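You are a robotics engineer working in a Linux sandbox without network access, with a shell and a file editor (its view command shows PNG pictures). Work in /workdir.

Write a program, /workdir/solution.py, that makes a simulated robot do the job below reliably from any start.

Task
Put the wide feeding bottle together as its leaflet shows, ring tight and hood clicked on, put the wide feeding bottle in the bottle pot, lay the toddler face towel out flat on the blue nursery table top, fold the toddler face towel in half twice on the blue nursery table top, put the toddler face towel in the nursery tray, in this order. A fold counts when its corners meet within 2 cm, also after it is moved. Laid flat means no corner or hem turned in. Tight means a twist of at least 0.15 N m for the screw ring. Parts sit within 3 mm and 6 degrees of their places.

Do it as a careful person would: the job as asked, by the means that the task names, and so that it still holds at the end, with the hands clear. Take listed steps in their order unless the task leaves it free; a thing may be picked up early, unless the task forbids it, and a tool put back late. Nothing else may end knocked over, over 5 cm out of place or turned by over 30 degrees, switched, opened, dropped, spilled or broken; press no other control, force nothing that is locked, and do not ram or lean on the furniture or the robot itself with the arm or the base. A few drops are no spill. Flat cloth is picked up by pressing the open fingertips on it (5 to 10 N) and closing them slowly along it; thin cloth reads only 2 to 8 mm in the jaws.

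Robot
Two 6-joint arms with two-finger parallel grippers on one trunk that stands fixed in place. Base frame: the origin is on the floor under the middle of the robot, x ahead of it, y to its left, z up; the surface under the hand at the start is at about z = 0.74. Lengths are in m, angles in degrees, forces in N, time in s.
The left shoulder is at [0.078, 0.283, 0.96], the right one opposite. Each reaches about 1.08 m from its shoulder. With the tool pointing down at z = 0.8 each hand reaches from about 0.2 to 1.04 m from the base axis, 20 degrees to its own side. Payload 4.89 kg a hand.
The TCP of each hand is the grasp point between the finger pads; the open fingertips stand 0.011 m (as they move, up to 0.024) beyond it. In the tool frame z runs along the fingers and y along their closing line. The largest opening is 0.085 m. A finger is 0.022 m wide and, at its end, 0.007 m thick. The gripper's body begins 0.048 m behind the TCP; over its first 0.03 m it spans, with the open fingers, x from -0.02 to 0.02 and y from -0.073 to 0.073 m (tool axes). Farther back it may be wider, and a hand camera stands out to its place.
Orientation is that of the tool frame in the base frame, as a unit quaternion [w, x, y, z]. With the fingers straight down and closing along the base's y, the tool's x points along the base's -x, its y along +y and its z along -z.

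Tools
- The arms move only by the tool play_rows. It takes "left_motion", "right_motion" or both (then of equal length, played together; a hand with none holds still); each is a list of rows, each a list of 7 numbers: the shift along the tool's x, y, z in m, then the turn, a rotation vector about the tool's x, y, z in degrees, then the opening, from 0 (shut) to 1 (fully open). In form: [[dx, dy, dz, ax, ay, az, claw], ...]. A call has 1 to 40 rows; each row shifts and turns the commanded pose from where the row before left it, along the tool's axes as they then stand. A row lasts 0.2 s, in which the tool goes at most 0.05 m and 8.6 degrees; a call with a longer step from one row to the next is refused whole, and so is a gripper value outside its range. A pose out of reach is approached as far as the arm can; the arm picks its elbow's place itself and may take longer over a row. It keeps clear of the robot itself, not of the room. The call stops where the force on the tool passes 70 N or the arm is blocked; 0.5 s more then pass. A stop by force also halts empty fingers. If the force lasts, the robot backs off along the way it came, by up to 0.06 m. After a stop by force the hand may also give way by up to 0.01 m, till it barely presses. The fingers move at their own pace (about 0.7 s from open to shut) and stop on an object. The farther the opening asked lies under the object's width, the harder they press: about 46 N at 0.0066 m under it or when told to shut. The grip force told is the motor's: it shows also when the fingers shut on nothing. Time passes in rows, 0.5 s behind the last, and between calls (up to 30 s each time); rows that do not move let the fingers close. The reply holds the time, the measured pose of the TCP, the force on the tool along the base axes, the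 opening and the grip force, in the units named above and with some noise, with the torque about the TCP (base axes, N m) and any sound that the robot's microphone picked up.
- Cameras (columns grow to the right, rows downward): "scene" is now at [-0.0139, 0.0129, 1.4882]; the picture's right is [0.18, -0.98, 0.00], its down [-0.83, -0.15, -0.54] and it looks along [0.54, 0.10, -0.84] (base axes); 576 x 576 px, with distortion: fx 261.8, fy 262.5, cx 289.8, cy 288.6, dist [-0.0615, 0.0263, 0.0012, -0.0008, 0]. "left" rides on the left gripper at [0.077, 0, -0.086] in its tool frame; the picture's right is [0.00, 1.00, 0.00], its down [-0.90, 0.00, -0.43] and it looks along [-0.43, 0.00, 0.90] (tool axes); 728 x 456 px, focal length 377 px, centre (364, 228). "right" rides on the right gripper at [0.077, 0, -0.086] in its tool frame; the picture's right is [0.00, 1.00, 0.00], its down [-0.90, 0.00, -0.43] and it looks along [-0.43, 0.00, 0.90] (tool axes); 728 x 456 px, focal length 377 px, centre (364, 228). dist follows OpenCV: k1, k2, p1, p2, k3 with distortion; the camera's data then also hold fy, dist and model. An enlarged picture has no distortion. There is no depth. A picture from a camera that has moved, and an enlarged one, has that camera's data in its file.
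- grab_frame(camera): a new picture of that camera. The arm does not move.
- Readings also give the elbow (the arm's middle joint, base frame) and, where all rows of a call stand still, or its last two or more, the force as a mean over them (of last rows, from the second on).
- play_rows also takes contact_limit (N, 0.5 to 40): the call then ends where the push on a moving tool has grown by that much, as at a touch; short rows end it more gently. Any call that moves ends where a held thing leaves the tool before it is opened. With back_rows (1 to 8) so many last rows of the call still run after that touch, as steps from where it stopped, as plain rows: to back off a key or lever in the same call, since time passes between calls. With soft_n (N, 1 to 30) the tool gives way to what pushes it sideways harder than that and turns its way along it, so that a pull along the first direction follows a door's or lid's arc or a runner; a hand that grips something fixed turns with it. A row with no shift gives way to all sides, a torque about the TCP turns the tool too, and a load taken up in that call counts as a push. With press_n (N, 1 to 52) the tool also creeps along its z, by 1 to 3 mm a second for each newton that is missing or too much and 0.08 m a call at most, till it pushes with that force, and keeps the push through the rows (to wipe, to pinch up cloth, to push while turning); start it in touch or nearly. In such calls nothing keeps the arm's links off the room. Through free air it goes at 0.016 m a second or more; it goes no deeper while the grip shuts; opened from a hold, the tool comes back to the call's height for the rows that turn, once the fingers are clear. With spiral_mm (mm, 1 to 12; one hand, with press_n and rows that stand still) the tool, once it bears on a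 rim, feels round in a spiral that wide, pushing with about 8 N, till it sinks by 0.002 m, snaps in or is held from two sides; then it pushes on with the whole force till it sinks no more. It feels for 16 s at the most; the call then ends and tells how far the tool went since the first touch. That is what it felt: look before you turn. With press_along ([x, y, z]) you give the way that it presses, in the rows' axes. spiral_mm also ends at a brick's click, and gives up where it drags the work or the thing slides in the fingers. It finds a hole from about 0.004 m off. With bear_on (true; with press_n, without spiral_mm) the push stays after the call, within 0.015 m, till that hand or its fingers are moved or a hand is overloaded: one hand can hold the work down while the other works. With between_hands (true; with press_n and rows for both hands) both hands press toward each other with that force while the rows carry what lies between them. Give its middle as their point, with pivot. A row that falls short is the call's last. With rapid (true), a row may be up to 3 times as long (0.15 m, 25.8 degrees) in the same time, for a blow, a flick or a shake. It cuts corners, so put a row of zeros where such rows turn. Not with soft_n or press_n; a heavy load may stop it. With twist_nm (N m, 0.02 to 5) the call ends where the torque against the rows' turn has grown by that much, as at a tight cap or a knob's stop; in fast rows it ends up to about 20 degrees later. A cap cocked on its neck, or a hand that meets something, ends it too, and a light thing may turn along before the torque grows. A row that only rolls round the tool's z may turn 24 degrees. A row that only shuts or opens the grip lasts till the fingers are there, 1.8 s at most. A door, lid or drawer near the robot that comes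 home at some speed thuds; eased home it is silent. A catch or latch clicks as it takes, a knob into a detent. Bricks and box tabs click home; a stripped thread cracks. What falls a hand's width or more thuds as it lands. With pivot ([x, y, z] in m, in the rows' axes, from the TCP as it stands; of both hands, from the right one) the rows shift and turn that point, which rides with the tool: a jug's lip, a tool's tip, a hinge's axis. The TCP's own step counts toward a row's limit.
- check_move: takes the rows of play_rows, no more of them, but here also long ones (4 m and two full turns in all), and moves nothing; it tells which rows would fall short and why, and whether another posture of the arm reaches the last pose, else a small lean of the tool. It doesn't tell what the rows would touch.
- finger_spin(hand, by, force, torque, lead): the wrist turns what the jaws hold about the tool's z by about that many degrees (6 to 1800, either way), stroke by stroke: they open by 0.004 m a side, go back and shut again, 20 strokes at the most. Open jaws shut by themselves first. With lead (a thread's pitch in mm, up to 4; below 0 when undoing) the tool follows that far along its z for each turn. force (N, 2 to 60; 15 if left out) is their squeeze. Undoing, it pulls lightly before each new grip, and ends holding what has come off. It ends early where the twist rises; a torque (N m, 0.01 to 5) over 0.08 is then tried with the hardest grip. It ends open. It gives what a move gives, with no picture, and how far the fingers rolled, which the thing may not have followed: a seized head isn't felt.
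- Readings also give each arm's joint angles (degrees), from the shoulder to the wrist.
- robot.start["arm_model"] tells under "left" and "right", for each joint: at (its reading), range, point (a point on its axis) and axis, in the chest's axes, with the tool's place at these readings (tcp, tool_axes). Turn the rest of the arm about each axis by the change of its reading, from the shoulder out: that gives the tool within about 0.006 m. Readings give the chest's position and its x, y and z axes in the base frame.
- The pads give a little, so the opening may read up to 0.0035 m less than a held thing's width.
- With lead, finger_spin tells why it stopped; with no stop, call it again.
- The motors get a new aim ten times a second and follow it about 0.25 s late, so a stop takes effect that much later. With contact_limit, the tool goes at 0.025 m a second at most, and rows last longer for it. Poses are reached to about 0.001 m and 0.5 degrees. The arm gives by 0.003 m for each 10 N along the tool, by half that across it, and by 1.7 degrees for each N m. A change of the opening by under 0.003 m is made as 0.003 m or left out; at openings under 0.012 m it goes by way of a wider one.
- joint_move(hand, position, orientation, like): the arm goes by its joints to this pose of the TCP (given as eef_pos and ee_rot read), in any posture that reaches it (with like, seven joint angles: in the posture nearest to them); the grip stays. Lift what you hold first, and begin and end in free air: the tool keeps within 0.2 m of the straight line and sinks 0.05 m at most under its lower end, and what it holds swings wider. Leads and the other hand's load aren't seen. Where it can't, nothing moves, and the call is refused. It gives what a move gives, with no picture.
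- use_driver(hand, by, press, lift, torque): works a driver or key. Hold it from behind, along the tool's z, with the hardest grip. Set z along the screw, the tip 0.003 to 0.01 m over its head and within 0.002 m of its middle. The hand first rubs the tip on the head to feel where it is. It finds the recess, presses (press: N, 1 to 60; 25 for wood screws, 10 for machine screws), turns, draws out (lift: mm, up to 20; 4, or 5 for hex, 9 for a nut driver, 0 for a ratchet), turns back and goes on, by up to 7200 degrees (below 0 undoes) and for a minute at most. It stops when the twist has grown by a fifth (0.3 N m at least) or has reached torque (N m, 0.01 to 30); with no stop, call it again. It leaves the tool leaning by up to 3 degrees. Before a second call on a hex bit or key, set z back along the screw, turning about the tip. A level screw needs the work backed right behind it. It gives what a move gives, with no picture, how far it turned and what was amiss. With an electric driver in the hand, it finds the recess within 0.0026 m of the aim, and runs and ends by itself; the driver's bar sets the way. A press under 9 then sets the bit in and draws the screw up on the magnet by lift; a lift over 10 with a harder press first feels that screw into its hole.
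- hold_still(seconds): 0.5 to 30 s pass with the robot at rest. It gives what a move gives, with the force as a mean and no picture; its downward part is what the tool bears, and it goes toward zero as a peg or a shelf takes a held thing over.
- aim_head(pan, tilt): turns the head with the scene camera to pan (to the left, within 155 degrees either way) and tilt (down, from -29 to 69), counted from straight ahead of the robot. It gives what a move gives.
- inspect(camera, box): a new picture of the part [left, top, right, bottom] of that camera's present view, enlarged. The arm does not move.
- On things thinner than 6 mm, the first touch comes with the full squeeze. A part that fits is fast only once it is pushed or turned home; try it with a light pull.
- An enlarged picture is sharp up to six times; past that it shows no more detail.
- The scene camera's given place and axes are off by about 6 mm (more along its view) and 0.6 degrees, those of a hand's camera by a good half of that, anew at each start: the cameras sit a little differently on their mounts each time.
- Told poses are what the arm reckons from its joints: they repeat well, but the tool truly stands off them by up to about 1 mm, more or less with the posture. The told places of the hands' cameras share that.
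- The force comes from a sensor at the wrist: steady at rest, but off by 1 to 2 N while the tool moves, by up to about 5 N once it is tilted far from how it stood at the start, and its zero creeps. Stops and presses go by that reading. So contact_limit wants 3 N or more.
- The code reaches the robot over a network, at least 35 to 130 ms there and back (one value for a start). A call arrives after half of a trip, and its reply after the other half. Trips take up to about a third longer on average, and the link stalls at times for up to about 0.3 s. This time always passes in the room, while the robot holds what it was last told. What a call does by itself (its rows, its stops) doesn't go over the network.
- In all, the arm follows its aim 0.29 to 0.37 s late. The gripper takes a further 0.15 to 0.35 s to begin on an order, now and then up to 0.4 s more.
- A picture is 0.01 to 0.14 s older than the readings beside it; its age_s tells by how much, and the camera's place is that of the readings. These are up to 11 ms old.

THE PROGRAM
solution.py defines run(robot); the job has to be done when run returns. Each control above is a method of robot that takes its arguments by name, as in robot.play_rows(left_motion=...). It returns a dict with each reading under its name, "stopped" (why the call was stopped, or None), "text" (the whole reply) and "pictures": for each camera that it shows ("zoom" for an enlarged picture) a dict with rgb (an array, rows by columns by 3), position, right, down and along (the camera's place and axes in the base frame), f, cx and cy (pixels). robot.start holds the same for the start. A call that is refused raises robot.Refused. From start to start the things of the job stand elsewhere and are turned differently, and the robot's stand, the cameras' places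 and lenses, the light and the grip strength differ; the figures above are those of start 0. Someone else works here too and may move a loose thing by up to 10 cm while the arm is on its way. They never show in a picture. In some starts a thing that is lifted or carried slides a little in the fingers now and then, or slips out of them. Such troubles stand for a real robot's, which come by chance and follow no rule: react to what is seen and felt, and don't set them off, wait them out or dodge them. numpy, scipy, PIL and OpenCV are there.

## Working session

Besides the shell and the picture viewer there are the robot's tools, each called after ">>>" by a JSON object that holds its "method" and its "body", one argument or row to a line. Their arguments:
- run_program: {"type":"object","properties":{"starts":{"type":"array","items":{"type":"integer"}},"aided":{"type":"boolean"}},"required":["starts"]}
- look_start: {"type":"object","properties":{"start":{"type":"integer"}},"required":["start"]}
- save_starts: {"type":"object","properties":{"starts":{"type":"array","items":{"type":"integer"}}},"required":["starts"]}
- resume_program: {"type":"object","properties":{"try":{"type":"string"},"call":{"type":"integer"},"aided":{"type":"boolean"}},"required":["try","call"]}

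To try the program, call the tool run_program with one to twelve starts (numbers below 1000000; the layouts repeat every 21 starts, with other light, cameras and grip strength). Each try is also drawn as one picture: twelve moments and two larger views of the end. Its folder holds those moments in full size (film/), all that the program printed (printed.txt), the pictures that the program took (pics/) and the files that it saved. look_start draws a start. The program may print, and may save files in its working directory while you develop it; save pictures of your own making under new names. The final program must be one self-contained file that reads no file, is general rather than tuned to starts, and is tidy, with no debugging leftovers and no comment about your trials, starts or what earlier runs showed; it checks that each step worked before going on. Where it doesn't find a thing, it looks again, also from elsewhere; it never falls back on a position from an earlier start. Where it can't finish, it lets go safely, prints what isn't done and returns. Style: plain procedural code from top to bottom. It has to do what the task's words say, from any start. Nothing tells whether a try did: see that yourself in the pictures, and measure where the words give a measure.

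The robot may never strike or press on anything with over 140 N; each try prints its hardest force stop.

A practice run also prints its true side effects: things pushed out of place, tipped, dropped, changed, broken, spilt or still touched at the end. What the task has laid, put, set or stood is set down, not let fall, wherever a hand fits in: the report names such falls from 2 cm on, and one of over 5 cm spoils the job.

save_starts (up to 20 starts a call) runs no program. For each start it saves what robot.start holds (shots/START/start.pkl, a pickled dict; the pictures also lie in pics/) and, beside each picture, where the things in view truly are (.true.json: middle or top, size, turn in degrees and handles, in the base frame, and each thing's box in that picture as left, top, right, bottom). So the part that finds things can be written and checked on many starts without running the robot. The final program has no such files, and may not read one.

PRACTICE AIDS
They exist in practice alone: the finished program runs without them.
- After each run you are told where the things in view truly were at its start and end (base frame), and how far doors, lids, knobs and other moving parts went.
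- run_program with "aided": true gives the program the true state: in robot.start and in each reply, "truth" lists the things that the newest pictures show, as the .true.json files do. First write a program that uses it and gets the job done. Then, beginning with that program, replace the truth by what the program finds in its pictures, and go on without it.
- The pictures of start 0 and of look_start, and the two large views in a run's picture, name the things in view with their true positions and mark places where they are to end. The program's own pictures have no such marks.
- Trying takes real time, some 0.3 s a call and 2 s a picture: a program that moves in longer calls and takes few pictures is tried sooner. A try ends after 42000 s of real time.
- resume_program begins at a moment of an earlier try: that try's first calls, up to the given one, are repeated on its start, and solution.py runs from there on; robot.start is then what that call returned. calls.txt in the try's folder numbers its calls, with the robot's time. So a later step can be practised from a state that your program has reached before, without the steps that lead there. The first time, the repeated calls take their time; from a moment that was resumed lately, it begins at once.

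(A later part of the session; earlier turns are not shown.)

```bash
cd /workdir && cat dev/s5a_cloth.py dev/s5b_towel.py
```

```text
# ---------------------------------------------------------------- the towel in pictures

def across(vector):
    return np.array([-vector[1], vector[0]])


def bearing(vector):
    return np.degrees(np.arctan2(vector[1], vector[0]))


def towel_outline(view):
    """Points 2 mm apart, anticlockwise round the largest patch of the towel's colour in a view, and its area."""
    outlines = cv2.findContours(view['cloth'], cv2.RETR_EXTERNAL, cv2.CHAIN_APPROX_NONE)[0]
    points = max(outlines, key=cv2.contourArea, default=np.zeros((1, 1, 2)))[:, 0, ::-1] * view['cell'] + view['corner']
    area = cv2.contourArea(points.astype(np.float32), oriented=True)
    if abs(area) < 0.001:
        return None, 0.0
    points = gaussian_filter1d(points[::1 if area > 0 else -1], 1.2, axis=0, mode='wrap')
    along = np.cumsum(np.linalg.norm(points - np.roll(points, 1, 0), axis=1))
    marks = np.arange(0, along[-1], 0.002)
    return np.stack([np.interp(marks, along, part, period=along[-1]) for part in points.T], 1), abs(area)


def corners_of(outline):
    """The pointed places of an outline, each with its two edges, their angle and the outline's points close by."""
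    ahead, behind = np.roll(outline, -10, 0) - outline, np.roll(outline, 10, 0) - outline
    angles = np.degrees(np.arctan2(*ahead.T) - np.arctan2(*behind.T)) % 360
    corners = []
    for at in np.flatnonzero((angles < 140) & (angles == minimum_filter1d(angles, 19, mode='wrap'))):
        sides = [outline[(at + way * np.arange(2, 16)) % len(outline)] for way in (1, -1)]
        edges = np.array([unit(side[-4:].mean(0) - side[:4].mean(0)) for side in sides])
        corners.append({'tip': outline[at], 'edges': edges, 'rim': np.concatenate([[outline[at]], *sides]),
                        'angle': np.degrees(np.arccos(np.clip(edges[0] @ edges[1], -1, 1)))})
    return corners


def corner_near(outline, place, within):
    corners = [] if outline is None else corners_of(outline)
    corners = [corner for corner in corners if np.linalg.norm(corner['tip'] - place) < within]
    return min(corners, key=lambda corner: np.linalg.norm(corner['tip'] - place), default=None)


def look_at_towel(robot, z=CLOTH):
    """The towel's outline and area as the head camera sees them with the hands aside."""
    outline = towel_outline(survey(robot))[0]
    if outline is None:
        raise GiveUp('the towel is not to be seen')
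    middle = (outline.min(0) + outline.max(0)) / 2
    half = np.ptp(outline, axis=0).max() / 2 + 0.06
    outline, area = towel_outline(plan_view(enlarged(robot, middle, half), middle, half + 0.06, 0.001, z))
    if outline is None:
        raise GiveUp('the towel is not to be seen')
    return outline, area


def top_layer(view, seeds):
    """The view with only the topmost layer as its cloth: what lies even with the seeds, up to the nearest edges."""
    light = cv2.GaussianBlur(view['light'], (0, 0), 0.8)
    even = view['cloth'] * (np.hypot(*np.gradient(light)) < 0.035)
    patches = cv2.connectedComponents(cv2.erode(even, None), connectivity=4)[1]
    top = np.bincount(sample(view, patches, seeds).ravel(), minlength=2)[1:].argmax() + 1
    return dict(view, cloth=cv2.dilate((patches == top).astype(np.uint8), None, iterations=3))


def corner_below(robot, hand, expected, seeds=None):
    """The corner that a hand's camera sees at about the expected place, or None; with seeds, one of their layer."""
    view = hand_view(robot, hand, expected, 0.14, CLOTH)
    return corner_near(towel_outline(view if seeds is None else top_layer(view, seeds))[0], expected, 0.04)


def long_hems(outline):
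    """The pairs of square corners, left and right, that a straight hem of the towel's length joins; the nearest first."""
    corners = [corner for corner in corners_of(outline) if abs(corner['angle'] - 90) < 22]
    hems = []
    for left, right in product(corners, corners):
        hem = right['tip'] - left['tip']
        straight = min((left['edges'] @ unit(hem)).max(), (right['edges'] @ -unit(hem)).max()) > 0.92
        if straight and hem[1] < -0.25 and abs(np.linalg.norm(hem) - TOWEL[1]) < 0.028:
            hems.append((left, right))
    return sorted(hems, key=lambda pair: pair[0]['tip'][0] + pair[1]['tip'][0])


def outermost(corner, way):
    """The tip of the oblong, with a side along that way, that takes in all the layers at a corner."""
    axes = np.array([way, across(way)])
    axes *= -np.sign(axes @ corner['edges'].sum(0))[:, None]
    return (corner['rim'] @ axes.T).max(0) @ axes


def box_of(outline):
    """The four corners of the smallest oblong round an outline: near left, near right, far left, far right."""
    points = cv2.boxPoints(cv2.minAreaRect(outline.astype(np.float32))).astype(float)
    left, right = np.split(points[np.argsort(-points[:, 1])], 2)
    return np.stack([left[np.argsort(left[:, 0])], right[np.argsort(right[:, 0])]], 1).reshape(4, 2)


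def lowest_tip(pictures, spots):
    """The place at which to pinch the lowest tip of the towel that hangs over the given spots, by what shows as cloth
    in all the pictures. None if nothing does."""
    masks = [np.pad(towel_coloured(smoothed(picture))[1:-1, 1:-1], 1) for picture in pictures]

    def cloth_at(z):
        inside = spots
        for picture, mask in zip(pictures, masks):
            column, row = np.clip(pixels(picture, inside, z), 0, np.array(mask.shape[::-1]) - 1).round().astype(int).T
            inside = inside[mask[row, column] > 0]
        return inside

    for z in np.arange(HIGH - 0.46, HIGH - 0.06, 0.003):
        tip = cloth_at(z)
        if len(tip) > 2:
            over = cloth_at(z + 0.018)
            over = over[np.linalg.norm(over - tip[len(tip) // 2], axis=1) < 0.04]
            if len(over) > 4:
                return np.r_[over.mean(0), z + 0.018]
    return None


# ---------------------------------------------------------------- pinching cloth

def spot_grip(spot, yaw):
    """A pinch that closes on a spot from both sides."""
    return {'start': spot, 'end': spot, 'yaw': yaw, 'lean': 0.0, 'gap': PINCH_GAP}


def edge_grip(point, inward, yaw, lean=0.0, flap=FLAP, gap=PINCH_GAP):
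    """A pinch of an edge at a point: one finger pins the cloth a flap's length in, and the other, which the lean
    brings lower, sweeps up to it."""
    return {'start': point + inward * (flap - gap / 2), 'end': point + inward * (flap - 0.003), 'yaw': yaw, 'gap': gap,
            'lean': lean * np.sign(inward @ heading(yaw + 90))}


def corner_grip(corner, toward):
    """A pinch of a corner, on the hem that leads toward a point."""
    which = np.argmax(corner['edges'] @ (toward - corner['tip']))
    hem = corner['edges'][which]
    inset = INSET + max(0.0, FLAP * (corner['edges'][1 - which] @ hem))
    return edge_grip(corner['tip'] + inset * hem, across(hem) * (1 - 2 * which), bearing(hem))


def can_grip(hand, grip):
    """Tells if a hand can make a pinch, and sets its yaw to one that the wrist can take."""
    grip['yaw'] = (grip['yaw'] + 90 * SIDE[hand] + 180) % 360 - 180 - 90 * SIDE[hand]
    if grip['yaw'] * SIDE[hand] > 60 or abs(grip['yaw'] - bearing(grip['start'] - SHOULDER[hand])) > 168:
        grip.update(yaw=grip['yaw'] - 180 * np.sign(grip['yaw']), lean=-grip['lean'])
    return (0.3 < reach(hand, grip['start']) < 0.88 and inside_table(grip['start']) > 0.008
            and room_at(grip['start'], TABLE + 0.028, grip['yaw'], grip['gap']) > 0.001)


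def has_cloth(hand):
    return 0.0008 < jaws(hand) < 0.035 and AIM[hand][6] < 0.001


def holders():
    return [hand for hand in HANDS if has_cloth(hand)]


def hover(robot, grips, z=0.82):
    """Brings the open hands over their pinches, from the sides where there are two."""
    park(robot, [hand for hand in HANDS if hand not in grips and not has_cloth(hand)])
    side = 0.04 * (len(grips) - 1)
    play(robot, [{hand: to(z=max(AIM[hand][2], TRAVEL)) for hand in grips},
                 {hand: to(grip['start'] + (0, side * SIDE[hand]), 0.94, grip['yaw'], grip['gap'], step=0.09, turn=20)
                  for hand, grip in grips.items()}, {hand: to() for hand in grips}], rapid=True)
    play(robot, [{hand: to(grip['start'], TRAVEL) for hand, grip in grips.items()}, {hand: to(z=z) for hand in grips},
                 {hand: to() for hand in grips}])


def pinch(robot, grips, low):
    """Presses the open fingertips on the cloth, from a height just over it, closes them and lifts a little.
    Tells if all the hands then hold cloth."""
    if play(robot, [{hand: to(grip['start'], yaw=grip['yaw'], lean=grip['lean']) for hand, grip in grips.items()},
                    {hand: to(z=low, step=0.012) for hand in grips}]):
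        return False
    for _ in range(3):
        play(robot, [{hand: to() for hand in grips}] * 6, press_n=7)
        if all(READING[hand + '_contact_force'][2] > 4 for hand in grips):
            break
    closing = [{hand: to(grip['start'] + (grip['end'] - grip['start']) * part, gap=grip['gap'] * (1 - part),
                         lean=grip['lean']) for hand, grip in grips.items()} for part in (*np.linspace(0, 1, 9), 1)]
    play(robot, closing, press_n=7)
    play(robot, [{hand: to(z=tcp(hand)[2] + 0.012, step=0.008) for hand in grips}, {hand: to() for hand in grips}])
    return all(map(has_cloth, grips))


def let_go(robot, hands, gap=PINCH_GAP):
    """Opens the hands, draws them back along their fingers and lifts them."""
    outs = {hand: AIM[hand][:3] - 0.045 * tool_axes(AIM[hand])[:, 2] for hand in hands}
    play(robot, [{hand: to(gap=gap) for hand in hands},
                 {hand: to(out, out[2], tilt=AIM[hand][4], lean=AIM[hand][5], step=0.015) for hand, out in outs.items()},
                 {hand: to(out, max(out[2], TRAVEL)) for hand, out in outs.items()}])


def lean_toward(hand, way, degrees):
    """The lean that tips the hand's body that far along a way, and with it the flap in its jaws; less where the arm is
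    already folded close."""
    degrees = np.clip(220 * (reach(hand, AIM[hand]) - 0.25), 0, degrees)
    return -degrees * np.sign(way @ heading(AIM[hand][3] + 90))


def pinch_corners(robot, corners, toward, seeds=None):
    """Pinches a corner with each hand that has one, after a look from close by; if one fails, they let go again."""
    grips = {hand: corner_grip(corner, toward[hand]) for hand, corner in corners.items()}
    if not all([can_grip(hand, grip) for hand, grip in grips.items()]):
        return False
    hover(robot, grips)
    seen = {hand: corner_below(robot, hand, corner['tip'], seeds) for hand, corner in corners.items()}
    if None not in seen.values():
        for hand, key in product(corners, ('start', 'end')):
            grips[hand][key] = grips[hand][key] + seen[hand]['tip'] - corners[hand]['tip']
        if pinch(robot, grips, TABLE + 0.036):
            return True
    let_go(robot, corners)
    return False


def pinch_middle(robot, outline, turn):
    """Pinches the towel well inside its outline, however it lies."""
    if any(gap_to(name, outline.mean(0)) < 0.02 for name in ('basket', 'tray') if name in PLACE):
        outline = look_at_towel(robot, TABLE + 0.035)[0]
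    spots = grid(outline.mean(0), 0.1, 0.01).reshape(-1, 2)
    depths = np.array([cv2.pointPolygonTest(outline.astype(np.float32), tuple(spot), True) for spot in spots])
    for name in PLACE:
        depths = np.minimum(depths, np.abs(gap_to(name, spots)) - (0.06 if name in ('pot', 'leaflet') else 0.02))
    spot = spots[depths.argmax()]
    hand = min(HANDS, key=lambda one: reach(one, spot))
    yaws = np.roll([0, -90, -45], turn) * SIDE[hand]
    grip = spot_grip(spot, max(yaws, key=lambda yaw: min(room_at(spot, 0.78, yaw, PINCH_GAP, ['basket']), 0.01)))
    hover(robot, {hand: grip}, 0.86)
    view = hand_view(robot, hand, spot, 0.1, TABLE + 0.02)
    if sample(view, view['cloth'], grid(spot, 0.016, 0.004)).mean() > 0.5:
        go(robot, hand, to(z=0.78, step=0.005), contact_limit=5)
        if pinch(robot, {hand: grip}, AIM[hand][2]):
            return
    let_go(robot, [hand])


# ---------------------------------------------------------------- spreading the towel

def towel_place():
    """The middle and yaw of the roomiest place for the flat towel, its long side across, and how long a run-up there
    is to its near side. At worst it reaches over the rim of the basket or the tray."""
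    box = np.array([(-1, 1), (-1, -1), (1, -1), (1, 1)]) * TOWEL / 2
    sides = np.concatenate([np.linspace(box[at - 1], box[at], 6)[1:] for at in range(4)])
    middles = grid(SCENE['middle'], 0.168, 0.008).reshape(-1, 2)
    best = (-9.0,)
    for yaw in range(-20, 21, 5):
        points, corners = middles[:, None] + turned(sides, yaw), middles[:, None] + turned(box, yaw)
        firm = [inside_table(corners).min(1) + 0.005,
                0.9 - np.maximum(reach('left', corners[:, 3]), reach('right', corners[:, 2])),
                np.minimum(reach('left', corners[:, 0]), reach('right', corners[:, 1])) - 0.29]
        firm += [gap_to(name, points[:, 14:]).min(1) - 0.025 * (name == 'leaflet') for name in PLACE]
        run_up = np.minimum((corners[:, :2, 0].min(1) - 0.28) / heading(yaw)[0], 0.1)
        if 'pot' in PLACE:
            offset = turned(PLACE['pot'][:2] - middles, -yaw)
            beyond = np.abs(offset) - box[3]
            firm += [np.linalg.norm(np.maximum(beyond, 0), axis=1) + np.minimum(beyond.max(1), 0) - 0.04,
                     gap_to('pot', corners).min(1) - 0.06]
            in_front = (offset[:, 0] < 0) & (beyond[:, 1] < 0.045)
            run_up = np.where(in_front, np.minimum(run_up, beyond[:, 0] - 0.045), run_up)
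        rooms = np.minimum(firm + [gap_to(name, points).min(1) for name in PLACE], 0.06)
        score = rooms.min(0) + 0.3 * rooms.mean(0) + 3 * np.minimum(firm, 0).sum(0) + 0.25 * np.minimum(run_up, 0.07)
        at = np.argmax(score - 0.02 * np.linalg.norm(middles - SCENE['middle'], axis=1))
        if score[at] - 2e-4 * abs(yaw) > best[0]:
            best = (score[at] - 2e-4 * abs(yaw), middles[at], yaw, run_up[at])
    return best[1:]


def hanging_line(holder):
    return np.array([0.58, 0.07 * SIDE[holder]])


def holding_high(hand):
    return to(hanging_line(hand), HIGH, -50 * SIDE[hand], tilt=-30, step=0.045)


def from_the_side(hand, xy, z, yaw, short=0.0, **rest):
    """An end for a hand that points nearly level, from its own side, and stays that far short of a place."""
    return to(xy[:2] - short * heading(-yaw * SIDE[hand]), z, -yaw * SIDE[hand], tilt=-80, **rest)


def take_lowest_tip(robot, holder, taker, missed):
    """The free hand sees how far the towel hangs down, looks at its lowest tip from three sides with the camera level
    with it, and pinches it. Tells if it has it; if not, the place is added to those missed, which it leaves out."""
    line = hanging_line(holder)

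    def look(z, yaw):
        end = from_the_side(taker, line, z, yaw, 0.17, gap=FULLY_OPEN, step=0.07, turn=16)
        go(robot, taker, end, to(), rapid=True)
        return hand_picture(robot, taker)

    tip = lowest_tip([look(1.12, 52)], line + np.outer(np.arange(-0.12, 0.12, 0.002), heading(90 - 52 * SIDE[taker])))
    level = HIGH - 0.1 if tip is None else tip[2] + 0.045
    spots = grid(line, 0.12, 0.003).reshape(-1, 2)
    for place in missed[-2:]:
        spots = spots[np.linalg.norm(spots - place, axis=1) > 0.02]
    tip = lowest_tip([look(level, yaw) for yaw in (15, 33, 52)], spots)
    if tip is None:
        return False
    z = max(tip[2], HIGH - 0.42)
    go(robot, taker, from_the_side(taker, tip, z, 52, 0.09), from_the_side(taker, tip, z, 52, step=0.025), to(),
       to(gap=0))
    if has_cloth(taker):
        return True
    missed.append(tip[:2])
    go(robot, taker, to(gap=FULLY_OPEN), from_the_side(taker, tip, z, 52, 0.12))
    return False


def change_hands(robot, holder, taker, length):
    """The two hands that hold the towel change places, the upper for the lower, and the one that was up lets go. With
    only a short length between them, it lets go when they are side by side."""
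    line = hanging_line(taker)
    play(robot, [{hand: to((line[0], SIDE[hand] * np.clip(0.42 * length, 0.055, 0.11)), HIGH - length / 2, -50 * SIDE[hand],
                           tilt=-55, step=0.045) for hand in HANDS}])
    if length > 0.22:
        play(robot, [{taker: holding_high(taker), holder: from_the_side(holder, line, HIGH - 0.9 * length, 50, 0.025)}])
    go(robot, holder, to(gap=FULLY_OPEN), from_the_side(holder, AIM[holder], AIM[holder][2], 52, 0.14, step=0.035))
    go(robot, taker, holding_high(taker))


def take_diagonal(robot):
    """Hands the towel from hand to hand by its lowest tip, till the two hold opposite corners, both freshly taken.
    Tells if they do."""
    holder, = holders()
    taker = HANDS[holder == 'left']
    go(robot, taker, to(gap=FULLY_OPEN))
    park(robot, [taker])
    go(robot, holder, to(z=max(AIM[holder][2], 1.0), step=0.035),
       to(hanging_line(holder) + (0, 0.08 * SIDE[holder]), 1.25, -50 * SIDE[holder], tilt=-15), holding_high(holder))
    missed, fresh = [], False
    for _ in range(8):
        if not has_cloth(holder):
            break
        if take_lowest_tip(robot, holder, taker, missed):
            length = np.linalg.norm(tcp(holder) - tcp(taker))
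            if length > 0.32 and fresh:
                return True
            change_hands(robot, holder, taker, length)
            holder, taker, missed, fresh = taker, holder, [], True
    go(robot, taker, to(hanging_line(taker) + (-0.1, 0.25 * SIDE[taker]), 1.12, tilt=-30))
    park(robot, [taker])
    go(robot, holder, to(SCENE['middle'], HANG), to(z=0.82, step=0.03))
    let_go(robot, [holder])
    return False


def held_line(middle, yaw, width, z, lean=0, **pace):
    """Ends for both hands side by side about a place, no higher than the arms reach there."""
    spots = {hand: middle + SIDE[hand] * width / 2 * heading(yaw + 90) for hand in HANDS}
    z = min([z] + [0.95 + 2 * max(0.875 - reach(hand, spot), 0) for hand, spot in spots.items()])
    return {hand: to(spot, z, yaw - 90 * SIDE[hand], lean=-lean * SIDE[hand], **pace) for hand, spot in spots.items()}


def draw_taut(robot, width):
    """Hangs the towel between the hands, at first that far apart, and draws it taut. Gives how far apart they then
    are, or 0 if one has lost it."""
    middle = towel_place()[0]
    play(robot, [held_line(middle, 0, width, HANG, step=0.04), {hand: to() for hand in HANDS}])
    if len(holders()) == 2:
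        play(robot, [held_line(middle, 0, 0.44, HANG, step=0.004)], contact_limit=3)
    return np.linalg.norm(tcp('left') - tcp('right')) * (len(holders()) == 2)


def draw_out(robot, width, way):
    """Draws the towel that hangs between the hands out over its place. The way has, for each leg, how far beyond the
    place's near side the hands are, their height and their lean."""
    middle, yaw, run_up = towel_place()
    way = [(TOWEL[0] / 2, HANG, 0), (-run_up, HANG, 0), *[(-run_up, way[0][1], 0)] * 3, *way[1:]]
    play(robot, [held_line(middle + (part - TOWEL[0] / 2) * heading(yaw), yaw, width, z, lean, step=0.03)
                 for part, z, lean in way] + [{hand: to() for hand in HANDS}])
    return heading(yaw)


def take_long_hem(robot):
    """Lays the towel, held by opposite corners, down as a triangle. Its two other corners then stand out side by side,
    each a long hem away from the farther hand; the nearer hand lets go and pinches the one that lies on top."""
    taut = draw_taut(robot, np.linalg.norm(tcp('left') - tcp('right')) - 0.02)
    if not taut:
        return
    forward = draw_out(robot, taut - 0.03, [(0, TABLE + 0.25, 0), (0.06, TABLE + 0.17, 0), (0.2, TABLE + 0.08, 0)])
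    middle = (tcp('left') + tcp('right'))[:2] / 2
    view = plan_view(enlarged(robot, middle - 0.13 * forward, 0.18), middle - 0.1 * forward, 0.2, 0.001, CLOTH)
    both, top = (towel_outline(layers)[0] for layers in (view, top_layer(view, grid(middle - 0.03 * forward, 0.02, 0.002))))
    corner = None if top is None else corner_near(top, top[np.argmin(top @ forward)], 0.02)
    hand = 'left'
    if corner:
        both_tips = both[both @ forward < corner['tip'] @ forward + 0.03].mean(0)
        hand = HANDS[int((2 * corner['tip'] - middle - both_tips) @ across(forward) < 0)]
    toward = {hand: tcp(HANDS[hand == 'left'])[:2]}
    let_go(robot, [hand])
    for _ in range(2 if corner else 0):
        if pinch_corners(robot, {hand: corner}, toward, grid(corner['tip'] + 0.045 * corner['edges'].sum(0), 0.01, 0.002)):
            break


def lay_flat(robot):
    """Lifts the towel by the two pinched corners and, if they are the ends of a long hem, lays it out. If they are
    not, one hand lets go."""
    between = tcp('left')[:2] - tcp('right')[:2]
    halfway = (tcp('left')[:2] - between / 2 + towel_place()[0]) / 2
    width = max(np.linalg.norm(between) - 0.015, HANDS_APART)
    play(robot, [{hand: to(z=0.96, step=0.035) for hand in HANDS},
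                 held_line(halfway, bearing(-across(between)) / 2, width, 1.09, step=0.04)])
    taut = draw_taut(robot, width)
    if abs(taut + 0.03 - TOWEL[1]) < 0.035:
        draw_out(robot, taut - 0.005, [(0, TABLE + TOWEL[0], 0), (0.055, TABLE + TOWEL[0] - 0.055, 0),
                                       (TOWEL[0] - LANDS - 0.025, TABLE + 0.05, 20), (TOWEL[0] - LANDS, TABLE + 0.04, 20)])
        let_go(robot, HANDS, 0.05)
    elif taut:
        let_go(robot, [max(HANDS, key=jaws)])


def spread_towel(robot, anew):
    """Opens the towel in the air and lays it out, till it lies flat with its long side across. Where only a corner or
    a hem is amiss, it lays it once more by a hem that is in order. Gives the corners, in the order of box_of."""
    touch_ups = 0
    for turn in range(20):
        if not holders():
            outline, area = look_at_towel(robot)
            hems = long_hems(outline)
            if len(hems) == 2 and (turn or not anew):
                tips = np.array([corner['tip'] for hem in hems for corner in hem])
                if np.linalg.norm(tips[:2] - tips[2:], axis=1).min() > TOWEL[0] - 0.024:
                    return tips
            if hems and area > 0.6 * np.prod(TOWEL) and touch_ups < 3:
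                left, right = hems[touch_ups // 2 % len(hems)]
                touch_ups += 1
                pinch_corners(robot, {'left': left, 'right': right}, {'left': right['tip'], 'right': left['tip']})
            else:
                touch_ups = 0
                pinch_middle(robot, outline, turn)
        if len(holders()) == 1 and take_diagonal(robot):
            take_long_hem(robot)
        if len(holders()) == 2:
            lay_flat(robot)
        if READING['time'] > PATIENCE:
            break
    raise GiveUp('the towel does not lie flat')
```

```bash
cd /workdir && cat dev/s5c_fold.py dev/s9_run.py dev/x7.py dev/x7a.py dev/x5.py dev/dbg.py
```

```text
# ---------------------------------------------------------------- folding the towel

def hem_grips(tips, inward):
    """Pinches, by hand, at both ends of the hem between a left and a right corner, and whether both can be made."""
    hem = unit(tips[1] - tips[0])
    grips = {hand: edge_grip(tip + INSET * SIDE[hand] * hem, inward, bearing(SIDE[hand] * hem))
             for hand, tip in zip(HANDS, tips)}
    return grips, all([can_grip(hand, grip) for hand, grip in grips.items()])


def fold_gauge(robot, hand, way, inset):
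    """Measures an unfinished fold from the hand that holds it about that far in from the side hem. Gives the corner
    that it heads for and how far behind the hand the crease lies, or None if the corner isn't there."""
    view = hand_view(robot, hand, half=0.18, z=CLOTH)
    points, outward = grid((0, 0), 0.18, 0.001)[view['cloth'] > 0], -heading(AIM[hand][3])
    points = points[points @ outward < np.linalg.norm(inset) + 0.035]
    if np.sum(points @ way > 0.025) < 200:
        return None
    side = np.sort(points[points @ way > 0.025] @ outward)[-30]
    band = np.sort(points[np.abs(points @ outward - side + 0.018) < 0.018] @ way)
    return tcp(hand)[:2] + band[-10] * way + side * outward, -band[10]


def swing_over(robot, stays, insets, way, length, low, still_to_go):
    """Folds the pinched hem over, in an arc flat enough to leave the rest where it lies, down to the height low. Each
    hand keeps its inset to the side of the corner that stays, and goes the last bit by sight: still_to_go tells how
    far, from the distances to that corner and to the crease. Gives where those corners lie, or None if it went amiss."""
    starts, high = {hand: tcp(hand)[:2] for hand in stays}, low + 0.15 * length - 0.01
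    ends = {hand: stays[hand] + insets[hand] - (0.04 + 0.14 * length) * way for hand in stays}
    play(robot, [{hand: to(start + part * (ends[hand] - start), z, step=0.018) for hand, start in starts.items()}
                 for part, z in ((0.15, low + 0.01), (0.45, high), (0.65, high), (1, low), (1, low))])
    for _ in range(6):
        seen = {hand: fold_gauge(robot, hand, way, insets[hand]) for hand in stays}
        if None in seen.values() or not all(map(has_cloth, stays)):
            return None
        stays = {hand: corner for hand, (corner, _) in seen.items()}
        offs = {hand: stays[hand] + insets[hand] - tcp(hand)[:2] for hand in stays}
        aheads = {hand: still_to_go(offs[hand] @ way, crease) for hand, (_, crease) in seen.items()}
        held_back = min(0, *aheads.values()) / 2
        shifts = {hand: way * np.clip(min(aheads[hand] + held_back, off @ way - 0.03), 0, 0.018)
                  + across(way) * (off @ across(way)) for hand, off in offs.items()}
        longest = max(map(np.linalg.norm, shifts.values()))
        if longest > 0.06:
            return None
        play(robot, [{hand: to(AIM[hand][:2] + shift, step=0.008) for hand, shift in shifts.items()},
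                     {hand: to() for hand in stays}])
        if longest < 0.004:
            break
    return stays


def stacked_corners(robot, hand, place, way, layers):
    """Looks at the corners that lie stacked at a place. Gives the topmost one and the two that stand out most, from
    that place: along the way, and toward the side of the hand's camera."""
    axes = np.array([way, across(way) * np.sign(across(way) @ -heading(AIM[hand][3]))])
    view = hand_view(robot, hand, place, 0.12, TABLE + 0.005 * layers)
    spots = grid((-0.01, -0.01), 0.045, 0.001)
    top, every = (spots[sample(view, seen['cloth'], place + spots @ axes) > 0]
                  for seen in (top_layer(view, place + grid((-0.048, -0.048), 0.012, 0.002) @ axes), view))
    if min(len(top), len(every)) < 200:
        return -0.06 * np.eye(3, 2)
    return np.array([top[np.argmax(top.sum(1))], *every[np.argmax(every @ heading([20, 70]).T, axis=0)]])


def spread_of(corners):
    return np.linalg.norm(corners - corners[:, None], axis=-1).max()


def folded_box(robot, depth, width, layers):
    """The corners, in the order of box_of, if the towel lies as a tidy oblong of about that size; else None."""
    outline, area = look_at_towel(robot, CLOTH + 0.0025 * layers)
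    box = box_of(outline)
    sides = np.linalg.norm(box[[2, 1]] - box[0], axis=1)
    return box if np.abs(sides - 0.008 - (depth, width)).max() < 0.025 and area > 0.83 * sides.prod() else None


def fold_lengthwise(robot, tips):
    """Folds the flat towel with both hands, its far hem onto the near one, till the crease lies halfway. The upper
    layer is put down a little to the right, since the second fold will push its left end out. Gives, for the left end
    and the right, how far the upper corner will then lie off the lower one (to the right, to the front), or None."""
    stays, moves = tips.reshape(2, 2, 2)
    hem, way = unit(stays[1] - stays[0]), unit((stays - moves).sum(0))
    grips, possible = hem_grips(moves, way)
    if not possible or not hem_grips(stays - 0.03 * way, -way)[1]:
        return None
    hover(robot, grips)
    seen = [corner_below(robot, hand, tip) for hand, tip in zip(HANDS, moves)]
    if None in seen:
        return None
    lower = None
    if pinch(robot, hem_grips(np.array([outermost(corner, way) for corner in seen]), way)[0], TABLE + 0.033):
        insets = {hand: ((INSET - 0.003) * SIDE[hand] + PUSHED_OUT / 2 - 0.001) * hem for hand in HANDS}
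        lower = swing_over(robot, dict(zip(HANDS, stays)), insets, way, TOWEL[0], TABLE + 0.061,
                           lambda corner, crease: 1.6 * (corner + crease - TOWEL[0] / 2))
        play(robot, [{hand: to(AIM[hand][:2] + 0.008 * way, lean=lean_toward(hand, way, 25)) for hand in HANDS},
                     {hand: to(z=TABLE + 0.043, step=0.01) for hand in HANDS}])
    let_go(robot, HANDS, 0.075)
    if not lower:
        return None
    left, right = (stacked_corners(robot, hand, lower[hand], way, 2)[:, ::-1] for hand in HANDS)
    under = left[2] if left[2, 0] > left[0, 0] + 0.006 else 0
    return np.array([left[0] - under + (PUSHED_OUT, 0), right[0]])


def fold_across(robot, offsets):
    """Folds the left end of the strip onto its right end, with one hand that takes both layers. Gives how far apart
    the four corners then lie, from what shows of them and the offsets that the first fold left."""
    for attempt in range(4):
        box = folded_box(robot, TOWEL[0] / 2, TOWEL[1], 2)
        if box is None:
            break
        tips, creases = box.reshape(2, 2, 2)
        way, inset = unit(tips[1] - tips[0]), 0.45 * (creases - tips).mean(0)
        hand = 'left' if reach('left', tips[1] + inset) < max(0.85, reach('right', tips[0] + inset)) else 'right'
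        grip = edge_grip(tips[0] + inset, way, bearing(inset), 6 + attempt, 0.05, 0.07)
        can_grip(hand, grip)
        hover(robot, {hand: grip}, 0.83)
        seen = corner_below(robot, hand, tips[0])
        if seen is None:
            continue
        for key in ('start', 'end'):
            grip[key] = grip[key] + outermost(seen, way) - tips[0]
        if pinch(robot, {hand: grip}, TABLE + 0.036) and jaws(hand) > 0.0058:
            inset = (tcp(hand)[:2] - outermost(seen, way)) @ across(way) + np.diff(np.abs(offsets[:, 1]))[0] / 2
            lower = swing_over(robot, {hand: tips[1]}, {hand: inset * across(way)}, way, TOWEL[1], TABLE + 0.072,
                               lambda corner, crease: corner - 0.059)
            go(robot, hand, to(z=TABLE + 0.052, step=0.01))
            let_go(robot, [hand])
            if not lower:
                break
            shown, bottom = stacked_corners(robot, hand, lower[hand], way, 4), -np.maximum(offsets[1], 0)
            return spread_of(np.array([*shown, shown[0] + offsets[0], bottom, bottom + offsets[1]]))
        let_go(robot, [hand], grip['gap'])
    return np.inf


def lay_folded(robot, length, middle, yaw):
    """Lifts the folded towel by its last fold and lays it on the tray's floor, loose ends first. The hand leans back
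    as far as makes up for how the layers shift on each other in the bend."""
    back, hang, floor, lean = heading(yaw + 90), length - 0.03, TABLE + 0.004, 28 * np.sign(AIM['right'][5])
    end = middle + back * (length / 2 - 0.046)
    start, high = end - back * (hang + 0.02), TABLE + hang + 0.08
    if 'pot' in PLACE and gap_to('pot', np.linspace(AIM['right'][:2], start, 20)).min() < 0.09:
        high = TABLE + hang + height_of('bottle') + 0.03
    go(robot, 'right', to(AIM['right'][:2] - heading(AIM['right'][3] + 90) * hang / 2, TABLE + hang, step=0.015),
       to(z=high, step=0.03), to(start, high, yaw, lean=lean, step=0.03), to(), to(), to(z=floor + hang + 0.006, step=0.015),
       to(start + 0.03 * back, floor + hang - 0.019, lean=lean, step=0.015), to(end, floor + 0.046, lean=lean, step=0.015), to())
    kept = has_cloth('right')
    let_go(robot, ['right'], 0.04)
    return kept


def grip_folded(robot):
    """Pinches all the layers at the last fold. Gives the folded towel's length, or None."""
    for _ in range(3):
        box = folded_box(robot, TOWEL[0] / 2, TOWEL[1] / 2, 4)
        if box is None:
            return None
        left, right = box[::2].mean(0), box[1::2].mean(0)
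        grip = edge_grip(left, unit(right - left), bearing(across(right - left)), 10, 0.06, FULLY_OPEN)
        hover(robot, {'right': grip}, 0.83)
        if pinch(robot, {'right': grip}, TABLE + 0.04) and jaws('right') > 0.0085:
            return np.linalg.norm(right - left)
        let_go(robot, ['right'], FULLY_OPEN)
    return None


def put_in_tray(robot):
    """Lays the folded towel in the tray. Gives how far apart its corners lie there."""
    length, yaw = grip_folded(robot), (PLACE['tray'][2] + 45) % 90 - 45
    if length is None or not lay_folded(robot, length, PLACE['tray'][:2], yaw):
        return np.inf
    box = folded_box(robot, TOWEL[0] / 2 + 0.006, TOWEL[1] / 2, 6)
    if box is None or gap_to('tray', box).max() > 0.012:
        return np.inf
    way = unit(box[1] - box[0])
    travel(robot, 'right', box[1] + 0.03 * across(way), bearing(across(way)))
    return spread_of(stacked_corners(robot, 'right', box[1], way, 5))


def do_towel(robot):
    """Spreads, folds and trays the towel, and starts over as soon as its corners do not meet."""
    for attempt, limit in enumerate(LIMITS):
        offsets = fold_lengthwise(robot, spread_towel(robot, attempt > 0))
        if offsets is not None and np.linalg.norm(offsets, axis=1).max() < limit:
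            on_table = fold_across(robot, offsets)
            in_tray = put_in_tray(robot) if on_table < limit else np.inf
            if in_tray < limit + 0.001:
                return max(on_table, in_tray)
    raise GiveUp('the towel is not folded in the tray')


# ---------------------------------------------------------------- the job

def begin(robot):
    READING.update(robot.start)
    for hand in HANDS:
        AIM[hand] = measured_pose(hand, [0, 0, 0, 0, 0, 0, FULLY_OPEN])
        SCENE[hand] = camera_shift(robot.start['pictures'][hand], hand)
    SCENE['offset'] = np.zeros(2)
    survey(robot)


def let_go_safely(robot):
    """Lowers whatever the hands hold till it rests, and opens them."""
    for hand in HANDS:
        if AIM[hand][6] < 0.001:
            low = TABLE + (HELD[hand][1] - 0.005 if hand in HELD else 0.04)
            go(robot, hand, to(AIM[hand][:2]), to(z=low, step=0.005), contact_limit=4)
            release(robot, hand, FULLY_OPEN)


def run(robot):
    to_do = ['putting the bottle together', 'standing it in the pot', 'spreading, folding and traying the towel']
    try:
        begin(robot)
        assemble_bottle(robot)
        del to_do[0]
        way = put_in_pot(robot)
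        to_do = to_do[1:] + ['sliding the pot back'] * bool(way)
        spread = do_towel(robot)
        del to_do[0]
        if spread > MEET + 0.001:
            print(f'Not done well: the corners of the folded towel lie {100 * spread:.1f} cm apart.')
        if way:
            return_pot(robot, way)
    except (GiveUp, robot.Refused) as trouble:
        print(f'Stopped: {trouble}. Not done: {"; ".join(to_do)}.')
        let_go_safely(robot)
    park(robot)
def close_shot(robot,xy,z=0.77,h=48):
    u,v=pixels(SCENE['picture'],np.array(xy[:2]),z); robot.inspect(camera='scene',box=[int(u-h),int(v-h),int(u+h),int(v+h)])
def pinch2(robot, grips, low):
    if play(robot, [{hand: to(grip['start'], yaw=grip['yaw'], lean=grip['lean']) for hand, grip in grips.items()},
                    {hand: to(z=low, step=0.012) for hand in grips}]):
        return False
    for _ in range(3):
        play(robot, [{hand: to() for hand in grips}] * 6, press_n=7)
        if all(READING[hand + '_contact_force'][2] > 4 for hand in grips):
            break
    closing = [{hand: to(grip['start'] + (grip['end'] - grip['start']) * part, gap=grip['gap'] * (1 - part),
                         lean=grip['lean']+np.sign(grip['lean'])*grip.get('scoop',0)*part) for hand, grip in grips.items()} for part in (*np.linspace(0, 1, 9), 1)]
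    play(robot, closing, press_n=7)
    play(robot, [{hand: to(z=tcp(hand)[2] + 0.012, step=0.008) for hand in grips}, {hand: to() for hand in grips}])
    return all(map(has_cloth, grips))
def lay2(robot, length, middle, yaw, lean=28, drag=0.02, floor=TABLE+0.004):
    back, hang, lean = heading(yaw + 90), length - 0.03, lean * np.sign(AIM['right'][5])
    end = middle + back * (length / 2 - 0.046)
    start, high = end - back * (hang + drag), TABLE + hang + 0.08
    if 'pot' in PLACE and gap_to('pot', np.linspace(AIM['right'][:2], start, 20)).min() < 0.09:
        high = TABLE + hang + height_of('bottle') + 0.03
    go(robot, 'right', to(AIM['right'][:2] - heading(AIM['right'][3] + 90) * hang / 2, TABLE + hang, lean=AIM['right'][5], step=0.015),
       to(z=high, step=0.03), to(start, high, yaw, lean=lean, step=0.03), to(), to())
    close_shot(robot,tcp('right'),high-0.08,60)
    go(robot,'right', to(z=floor + hang + 0.006, step=0.015),
       to(start + 0.03 * back, floor + hang - 0.019, lean=lean, step=0.015), to(end, floor + 0.046, lean=lean, step=0.015), to())
    close_shot(robot,middle)
    let_go(robot, ['right'], 0.04)
def own_frame(robot,tag):
    box=box_of(look_at_towel(robot,CLOTH+0.01)[0]); t=robot.r.grab_frame(camera='scene')['truth']
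    c=[np.array(q['own_corners']) for q in t if 'own_corners' in q][0]
    way=unit((box[1::2]-box[::2]).sum(0)); c=c[SCENE.setdefault('order',np.argsort(c[:,2]))]
    o=(c[:,:2]-c[0,:2])@np.array([way,-across(way)]).T*1000
    msg=f"{tag} "+' '.join('(%3.0f,%3.0f)'%tuple(v) for v in o[1:])+' spread %.0f'%spread_of(o)+f" z {(c[:,2]*1000).round()} box {(1000*np.linalg.norm(box[[2,1]]-box[0],axis=1)).round()}"
    log('RESULT',msg); print(msg); return box
def transfer(robot,box,to_tray,lean0=10,scoop=0,flap=.06,gap=.085,**lay):
    left, right = box[::2].mean(0), box[1::2].mean(0); way=unit(right-left)
    grip = edge_grip(left, way, bearing(across(right - left)), lean0, flap, gap); grip['scoop']=scoop
    grip['end']=grip['end']-way*0.024*np.sin(np.radians(scoop))
    hover(robot, {'right': grip}, 0.83)
    pinch2(robot, {'right': grip}, TABLE + 0.04); print('jaws',jaws('right'),'z',tcp('right')[2])
    close_shot(robot,(left+right)/2)
    yaw=(PLACE['tray'][2] + 45) % 90 - 45 if to_tray else bearing(across(way))
    lay2(robot,np.linalg.norm(right-left),PLACE['tray'][:2] if to_tray else (left+right)/2,yaw,floor=TABLE+0.004*to_tray,**lay)
def ridge(robot,box,to_tray,u=0.5,v=0.5,gap=.085,along=True,press=7,high=0.15,rel=.085,slow=5,drag=0,lean=0,top=0.068):
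    left, right = box[::2].mean(0), box[1::2].mean(0); way=unit(right-left); mid=(left+right)/2
    t=robot.r.grab_frame(camera='scene')['truth']; c=[np.array(q['own_corners']) for q in t if 'own_corners' in q][0][SCENE['order'][1:],:2].mean(0); spot=c-u*way+v*across(way); yaw=bearing(across(way))
    grip=dict(spot_grip(spot,yaw+90*along),gap=gap)
    hover(robot, {'right': grip}, 0.83)
    go(robot,'right',to(z=TABLE+0.036,step=0.012))
    for _ in range(3):
        go(robot,'right',*[to()]*6,press_n=press)
        if READING['right_contact_force'][2]>0.6*press: break
    go(robot,'right',*[to(gap=gap*(1-p)) for p in (*np.linspace(0,1,9),1)],press_n=press)
    z0=tcp('right')[2]; print('jaws',jaws('right'),'z',z0)
    close_shot(robot,mid)
    tyaw=(PLACE['tray'][2] + 45) % 90 - 45 if to_tray else yaw
    target=(PLACE['tray'][:2]+(0.015,0) if to_tray else mid+(0.01,0))+turned(spot-mid,tyaw-yaw)
    go(robot,'right',to(z=z0+0.02,step=0.008),to(z=TABLE+high,step=0.02),to(target-drag*heading(tyaw),yaw=tyaw+90*along,step=0.03,lean=lean),to(),to())
    close_shot(robot,target,TABLE+high-0.04,55)
    z1=z0+0.004*to_tray+0.005; go(robot,'right',to(z=z1+top,step=0.02),to(target-0.55*drag*heading(tyaw),z1+top*0.68,step=0.012),to(target,z1+0.004,step=0.012),to(z=z1,step=0.01),to())
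    close_shot(robot,target)
    go(robot,'right',*[to(gap=rel*p) for p in np.linspace(0.3,1,slow)],to(z=z0+0.05,step=0.015),to(z=TRAVEL))
def peel(robot,lean,layers=5):
    box = box_of(look_at_towel(robot, CLOTH + 0.01)[0])
    way = unit(box[1] - box[0])
    travel(robot, 'right', box[1] + 0.03 * across(way), bearing(across(way)))
    along, out = stacked_corners(robot, 'right', box[1], way, layers)[0]
    tip=box[1]+along*way-out*across(way)
    grip = edge_grip(tip - 0.022*way, across(way), bearing(-way), lean)
    print('can',can_grip('right',grip),room_at(grip['start'], TABLE + 0.028, grip['yaw'], grip['gap'],['tray']),grip['yaw'],grip['lean'])
    hover(robot,{'right':grip},0.83)
    pinch2(robot,{'right':grip},TABLE+0.045); print('peel jaws',jaws('right'),tcp('right'))
    close_shot(robot,tip+0.04*across(way))
def experiment(robot):
    restore(robot)
    box=own_frame(robot,'start')
    transfer(robot,box,True,drag=0.006); box=own_frame(robot,'std drag6 tray')
    peel(robot,-3)
    go(robot,'right',to(z=1.0,step=0.035)); close_shot(robot,tcp('right'),0.88,90)
    go(robot,'right',to(hanging_line('right') + (0, -0.08), 1.25, 50, tilt=-15), holding_high('right'),to(),to()); robot.inspect(camera='scene',box=[170,0,430,260])
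def experiment(robot):
    _stages()
    begin(robot); way=None
    try:
        assemble_bottle(robot); way=put_in_pot(robot); log('BOTTLE DONE')
    except GiveUp as e:
        log('GIVEUP',e); print('GIVEUP',e); let_go_safely(robot)
    try:
        do_towel(robot); log('TOWEL DONE')
    except GiveUp as e:
        log('GIVEUP',e); print('GIVEUP',e); let_go_safely(robot)
    if way: return_pot(robot,way)
    park(robot); shot(robot)


# ================= development harness =================
import pickle as _pk, time as _tm, sys as _sys, traceback as _tb
from PIL import Image as _Im
_T0=_tm.time(); CAP=9000
def log(*a):
    with open('log.txt','a') as f: f.write(' '.join(str(x) for x in a)+'\n')
def _where():
    f=_sys._getframe(2); out=[]
    while f:
        n=f.f_code.co_name
        if n not in ('go','play','run','call','_run','hand_picture','<module>','assemble_bottle','wrapped') and f.f_code.co_filename==_where.__code__.co_filename: out.append(f'{n}:{f.f_lineno}' if len(out)<1 else n)
        f=f.f_back
    return '<'.join(out[:3])
def _r(v,k=1000): return ','.join(f'{x*k:.1f}'.rstrip('0').rstrip('.') for x in np.ravel(v))
_SHORT={'wide feeding bottle':'bottle','grip sleeve':'sleeve','air vent':'vent','amber teat':'teat','screw ring':'ring','teat hood':'hood','bottle pot':'pot'}
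TRUTH={}
class _Spy:
    def __init__(s,robot): s.r=robot; s.start=robot.start; s.Refused=robot.Refused; s.n=0; s.old={}
    def __getattr__(s,name):
        def call(**k):
            if _tm.time()-_T0>CAP: raise RuntimeError('wall cap')
            w=_where(); r=getattr(s.r,name)(**k); s.n+=1
            if r.get('pictures') and name in ('grab_frame','inspect'):
                p=next(iter(r['pictures'].values())); f=f"{s.n:03d}_{k['camera'][0]}_"+'_'.join(x.split(':')[0] for x in w.split('<')[1:])
                _Im.fromarray(p['rgb']).save(f+'.jpg',quality=92); _pk.dump((p,r.get('truth'),{'AIM':dict(AIM),'PLACE':dict(PLACE),'offset':SCENE.get('offset'),'edge':SCENE.get('edge'),'shift':{h:SCENE.get(h) for h in HANDS},'R':{a:b for a,b in READING.items() if a!='pictures'}}),open(f+'.pkl','wb'))
                new=[]
                for t in r.get('truth') or []:
                    if 'centre' in t: TRUTH[t['name']]=t
                    if t['name'] in _SHORT and 'centre' in t:
                        v=np.r_[t['centre'],t['tilt']/1000]; o=s.old.get(t['name'])
                        if o is None or np.abs(v-o).max()>0.0011: new.append(f"{_SHORT[t['name']]}({_r(v)})"); s.old[t['name']]=v
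                    if 'own_corners' in t:
                        v=np.array(t['own_corners']); o=s.old.get('towel')
                        if o is None or np.abs(v-o).max()>0.0011: new.append('towel '+' '.join(f'({_r(c)})' for c in v)+f" open {t['lies_open']}"); s.old['towel']=v
                log(f'#{s.n} PIC {f}',*new)
            elif 'time' in r:
                hs=[h for h in HANDS if k.get(h+'_motion')] or list(HANDS); o={a:b for a,b in k.items() if 'motion' not in a and a!='rapid'}
                ex=[l[:70] for l in r['text'].split('\n') if l.startswith('heard')]
                st=(r['stopped'] or '').split(';')[0].replace('stopped in ','').replace('the force on the tool changed by as much as was asked','touch')
                log(f"#{s.n} {r['time']:.0f}s {w}",*[f"{h[0].upper()}({_r(r[h+'_eef_pos'])}) o{r[h+'_opening']*1000:.1f} F({_r(r[h+'_contact_force'],1)})"+(f" T({_r(r[h+'_wrist_torque'],100)})" if o else '') for h in hs],o or '',st,*ex)
            return r
        return call
def _trace(name,fmt):
    inner=globals()[name]
    def wrapped(*a,**k):
        r=inner(*a,**k); t=fmt(r,*a,**k)
        if t: log('   ',name,t)
        return r
    globals()[name]=wrapped
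_trace('find_near',lambda r,v,n,xy,*a,**k: f'{n} {r[0]:.2f} d({_r(r[1]-xy)})' if _sys._getframe(2).f_code.co_name!='glance' else '')
_trace('glance',lambda r,ro,h,w: f'{w} {r} '+' '.join(f'{n}({_r(p[:2].round(3))})' for n,p in PLACE.items() if n in ROUND))
_trace('survey',lambda r,ro: ' '.join(f'{n}({_r(p[:2].round(3))})' for n,p in PLACE.items()))
_trace('look_at_towel',lambda r,*a: f'area {r[1]:.4f} '+' '.join(f"({_r(c['tip'].round(3))}|{c['angle']:.0f})" for c in corners_of(r[0])))
_trace('corner_below',lambda r,ro,h,e,*a: 'none' if not r else f"d({_r(r['tip']-e)}) {r['angle']:.0f}")
_trace('outermost',lambda r,c,w: f"({_r(r)}) way({_r(w,100)})")
_trace('lowest_tip',lambda r,*a: 'none' if r is None else f"({_r(r.round(3))})")
_trace('fold_gauge',lambda r,ro,h,w,i: 'none' if r is None else f"{h[0]} ({_r(r[0].round(3))}) front {1000*(r[0]-tcp(h)[:2])@w:.0f} d {1000*((r[0]-tcp(h)[:2])@w+r[1]):.0f} side {1000*(r[0]-tcp(h)[:2])@-heading(AIM[h][3]):.0f}")
_trace('stacked_corners',lambda r,ro,h,p,w,n: f'{h[0]} at({_r(p.round(3))}) '+' '.join(f'({_r(c.round(3))})' for c in r))
for _n in('fold_lengthwise','fold_across','put_in_tray'): _trace(_n,lambda r,*a: f"=> {None if r is None else _r(np.round(r,3))}")
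_trace('draw_taut',lambda r,*a: f'{r:.3f}')
_trace('change_hands',lambda r,ro,h,t,l: f'length {l:.3f}')
_trace('towel_place',lambda r: f'at ({_r(r[0].round(3))}) yaw {r[1]} run {r[2]*1000:.0f}' if _sys._getframe(2).f_code.co_name=='draw_out' else '')
_trace('box_of',lambda r,o: f"{_r(np.linalg.norm(r[[2,1]]-r[0],axis=1))} fill {cv2.contourArea(o.astype(np.float32))/np.linalg.norm(r[[2,1]]-r[0],axis=1).prod():.2f}")
for _n in('way_aside','take_diagonal','pinch_corners'): _trace(_n,lambda r,*a: f'=> {bool(r)}')
def shot(robot,hands=(),box=[190,150,450,410]):
    robot.inspect(camera='scene',box=box)
    for h in hands: hand_view(robot,h)
def _stages():
    global pinch,let_go,draw_taut,has_cloth
    p0,l0,d0=pinch,let_go,draw_taut
    def pinch(robot,grips,*a,**k):
        r=p0(robot,grips,*a,**k)
        if _sys._getframe(1).f_code.co_name not in('pinch_middle',): shot(robot)
        return r
    def let_go(robot,hands,*a,**k):
        if _sys._getframe(1).f_code.co_name in('fold_lengthwise','lay_folded','fold_across'): shot(robot)
        return l0(robot,hands,*a,**k)
    global take_lowest_tip
    t0=take_lowest_tip
    def take_lowest_tip(robot,h,t,m):
        r=t0(robot,h,t,m)
        if not r: shot(robot,box=[170,0,430,260])
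        return r
    def draw_taut(robot,*a):
        r=d0(robot,*a)
        if _sys._getframe(1).f_code.co_name=='lay_flat': shot(robot,box=[150,40,450,340])
        return r
_run=run
def run(robot):
    try: (globals().get('experiment') or _run)(_Spy(robot))
    except Exception: log(_tb.format_exc()); print(_tb.format_exc()[-300:])
    log('END wall',round(_tm.time()-_T0))
```

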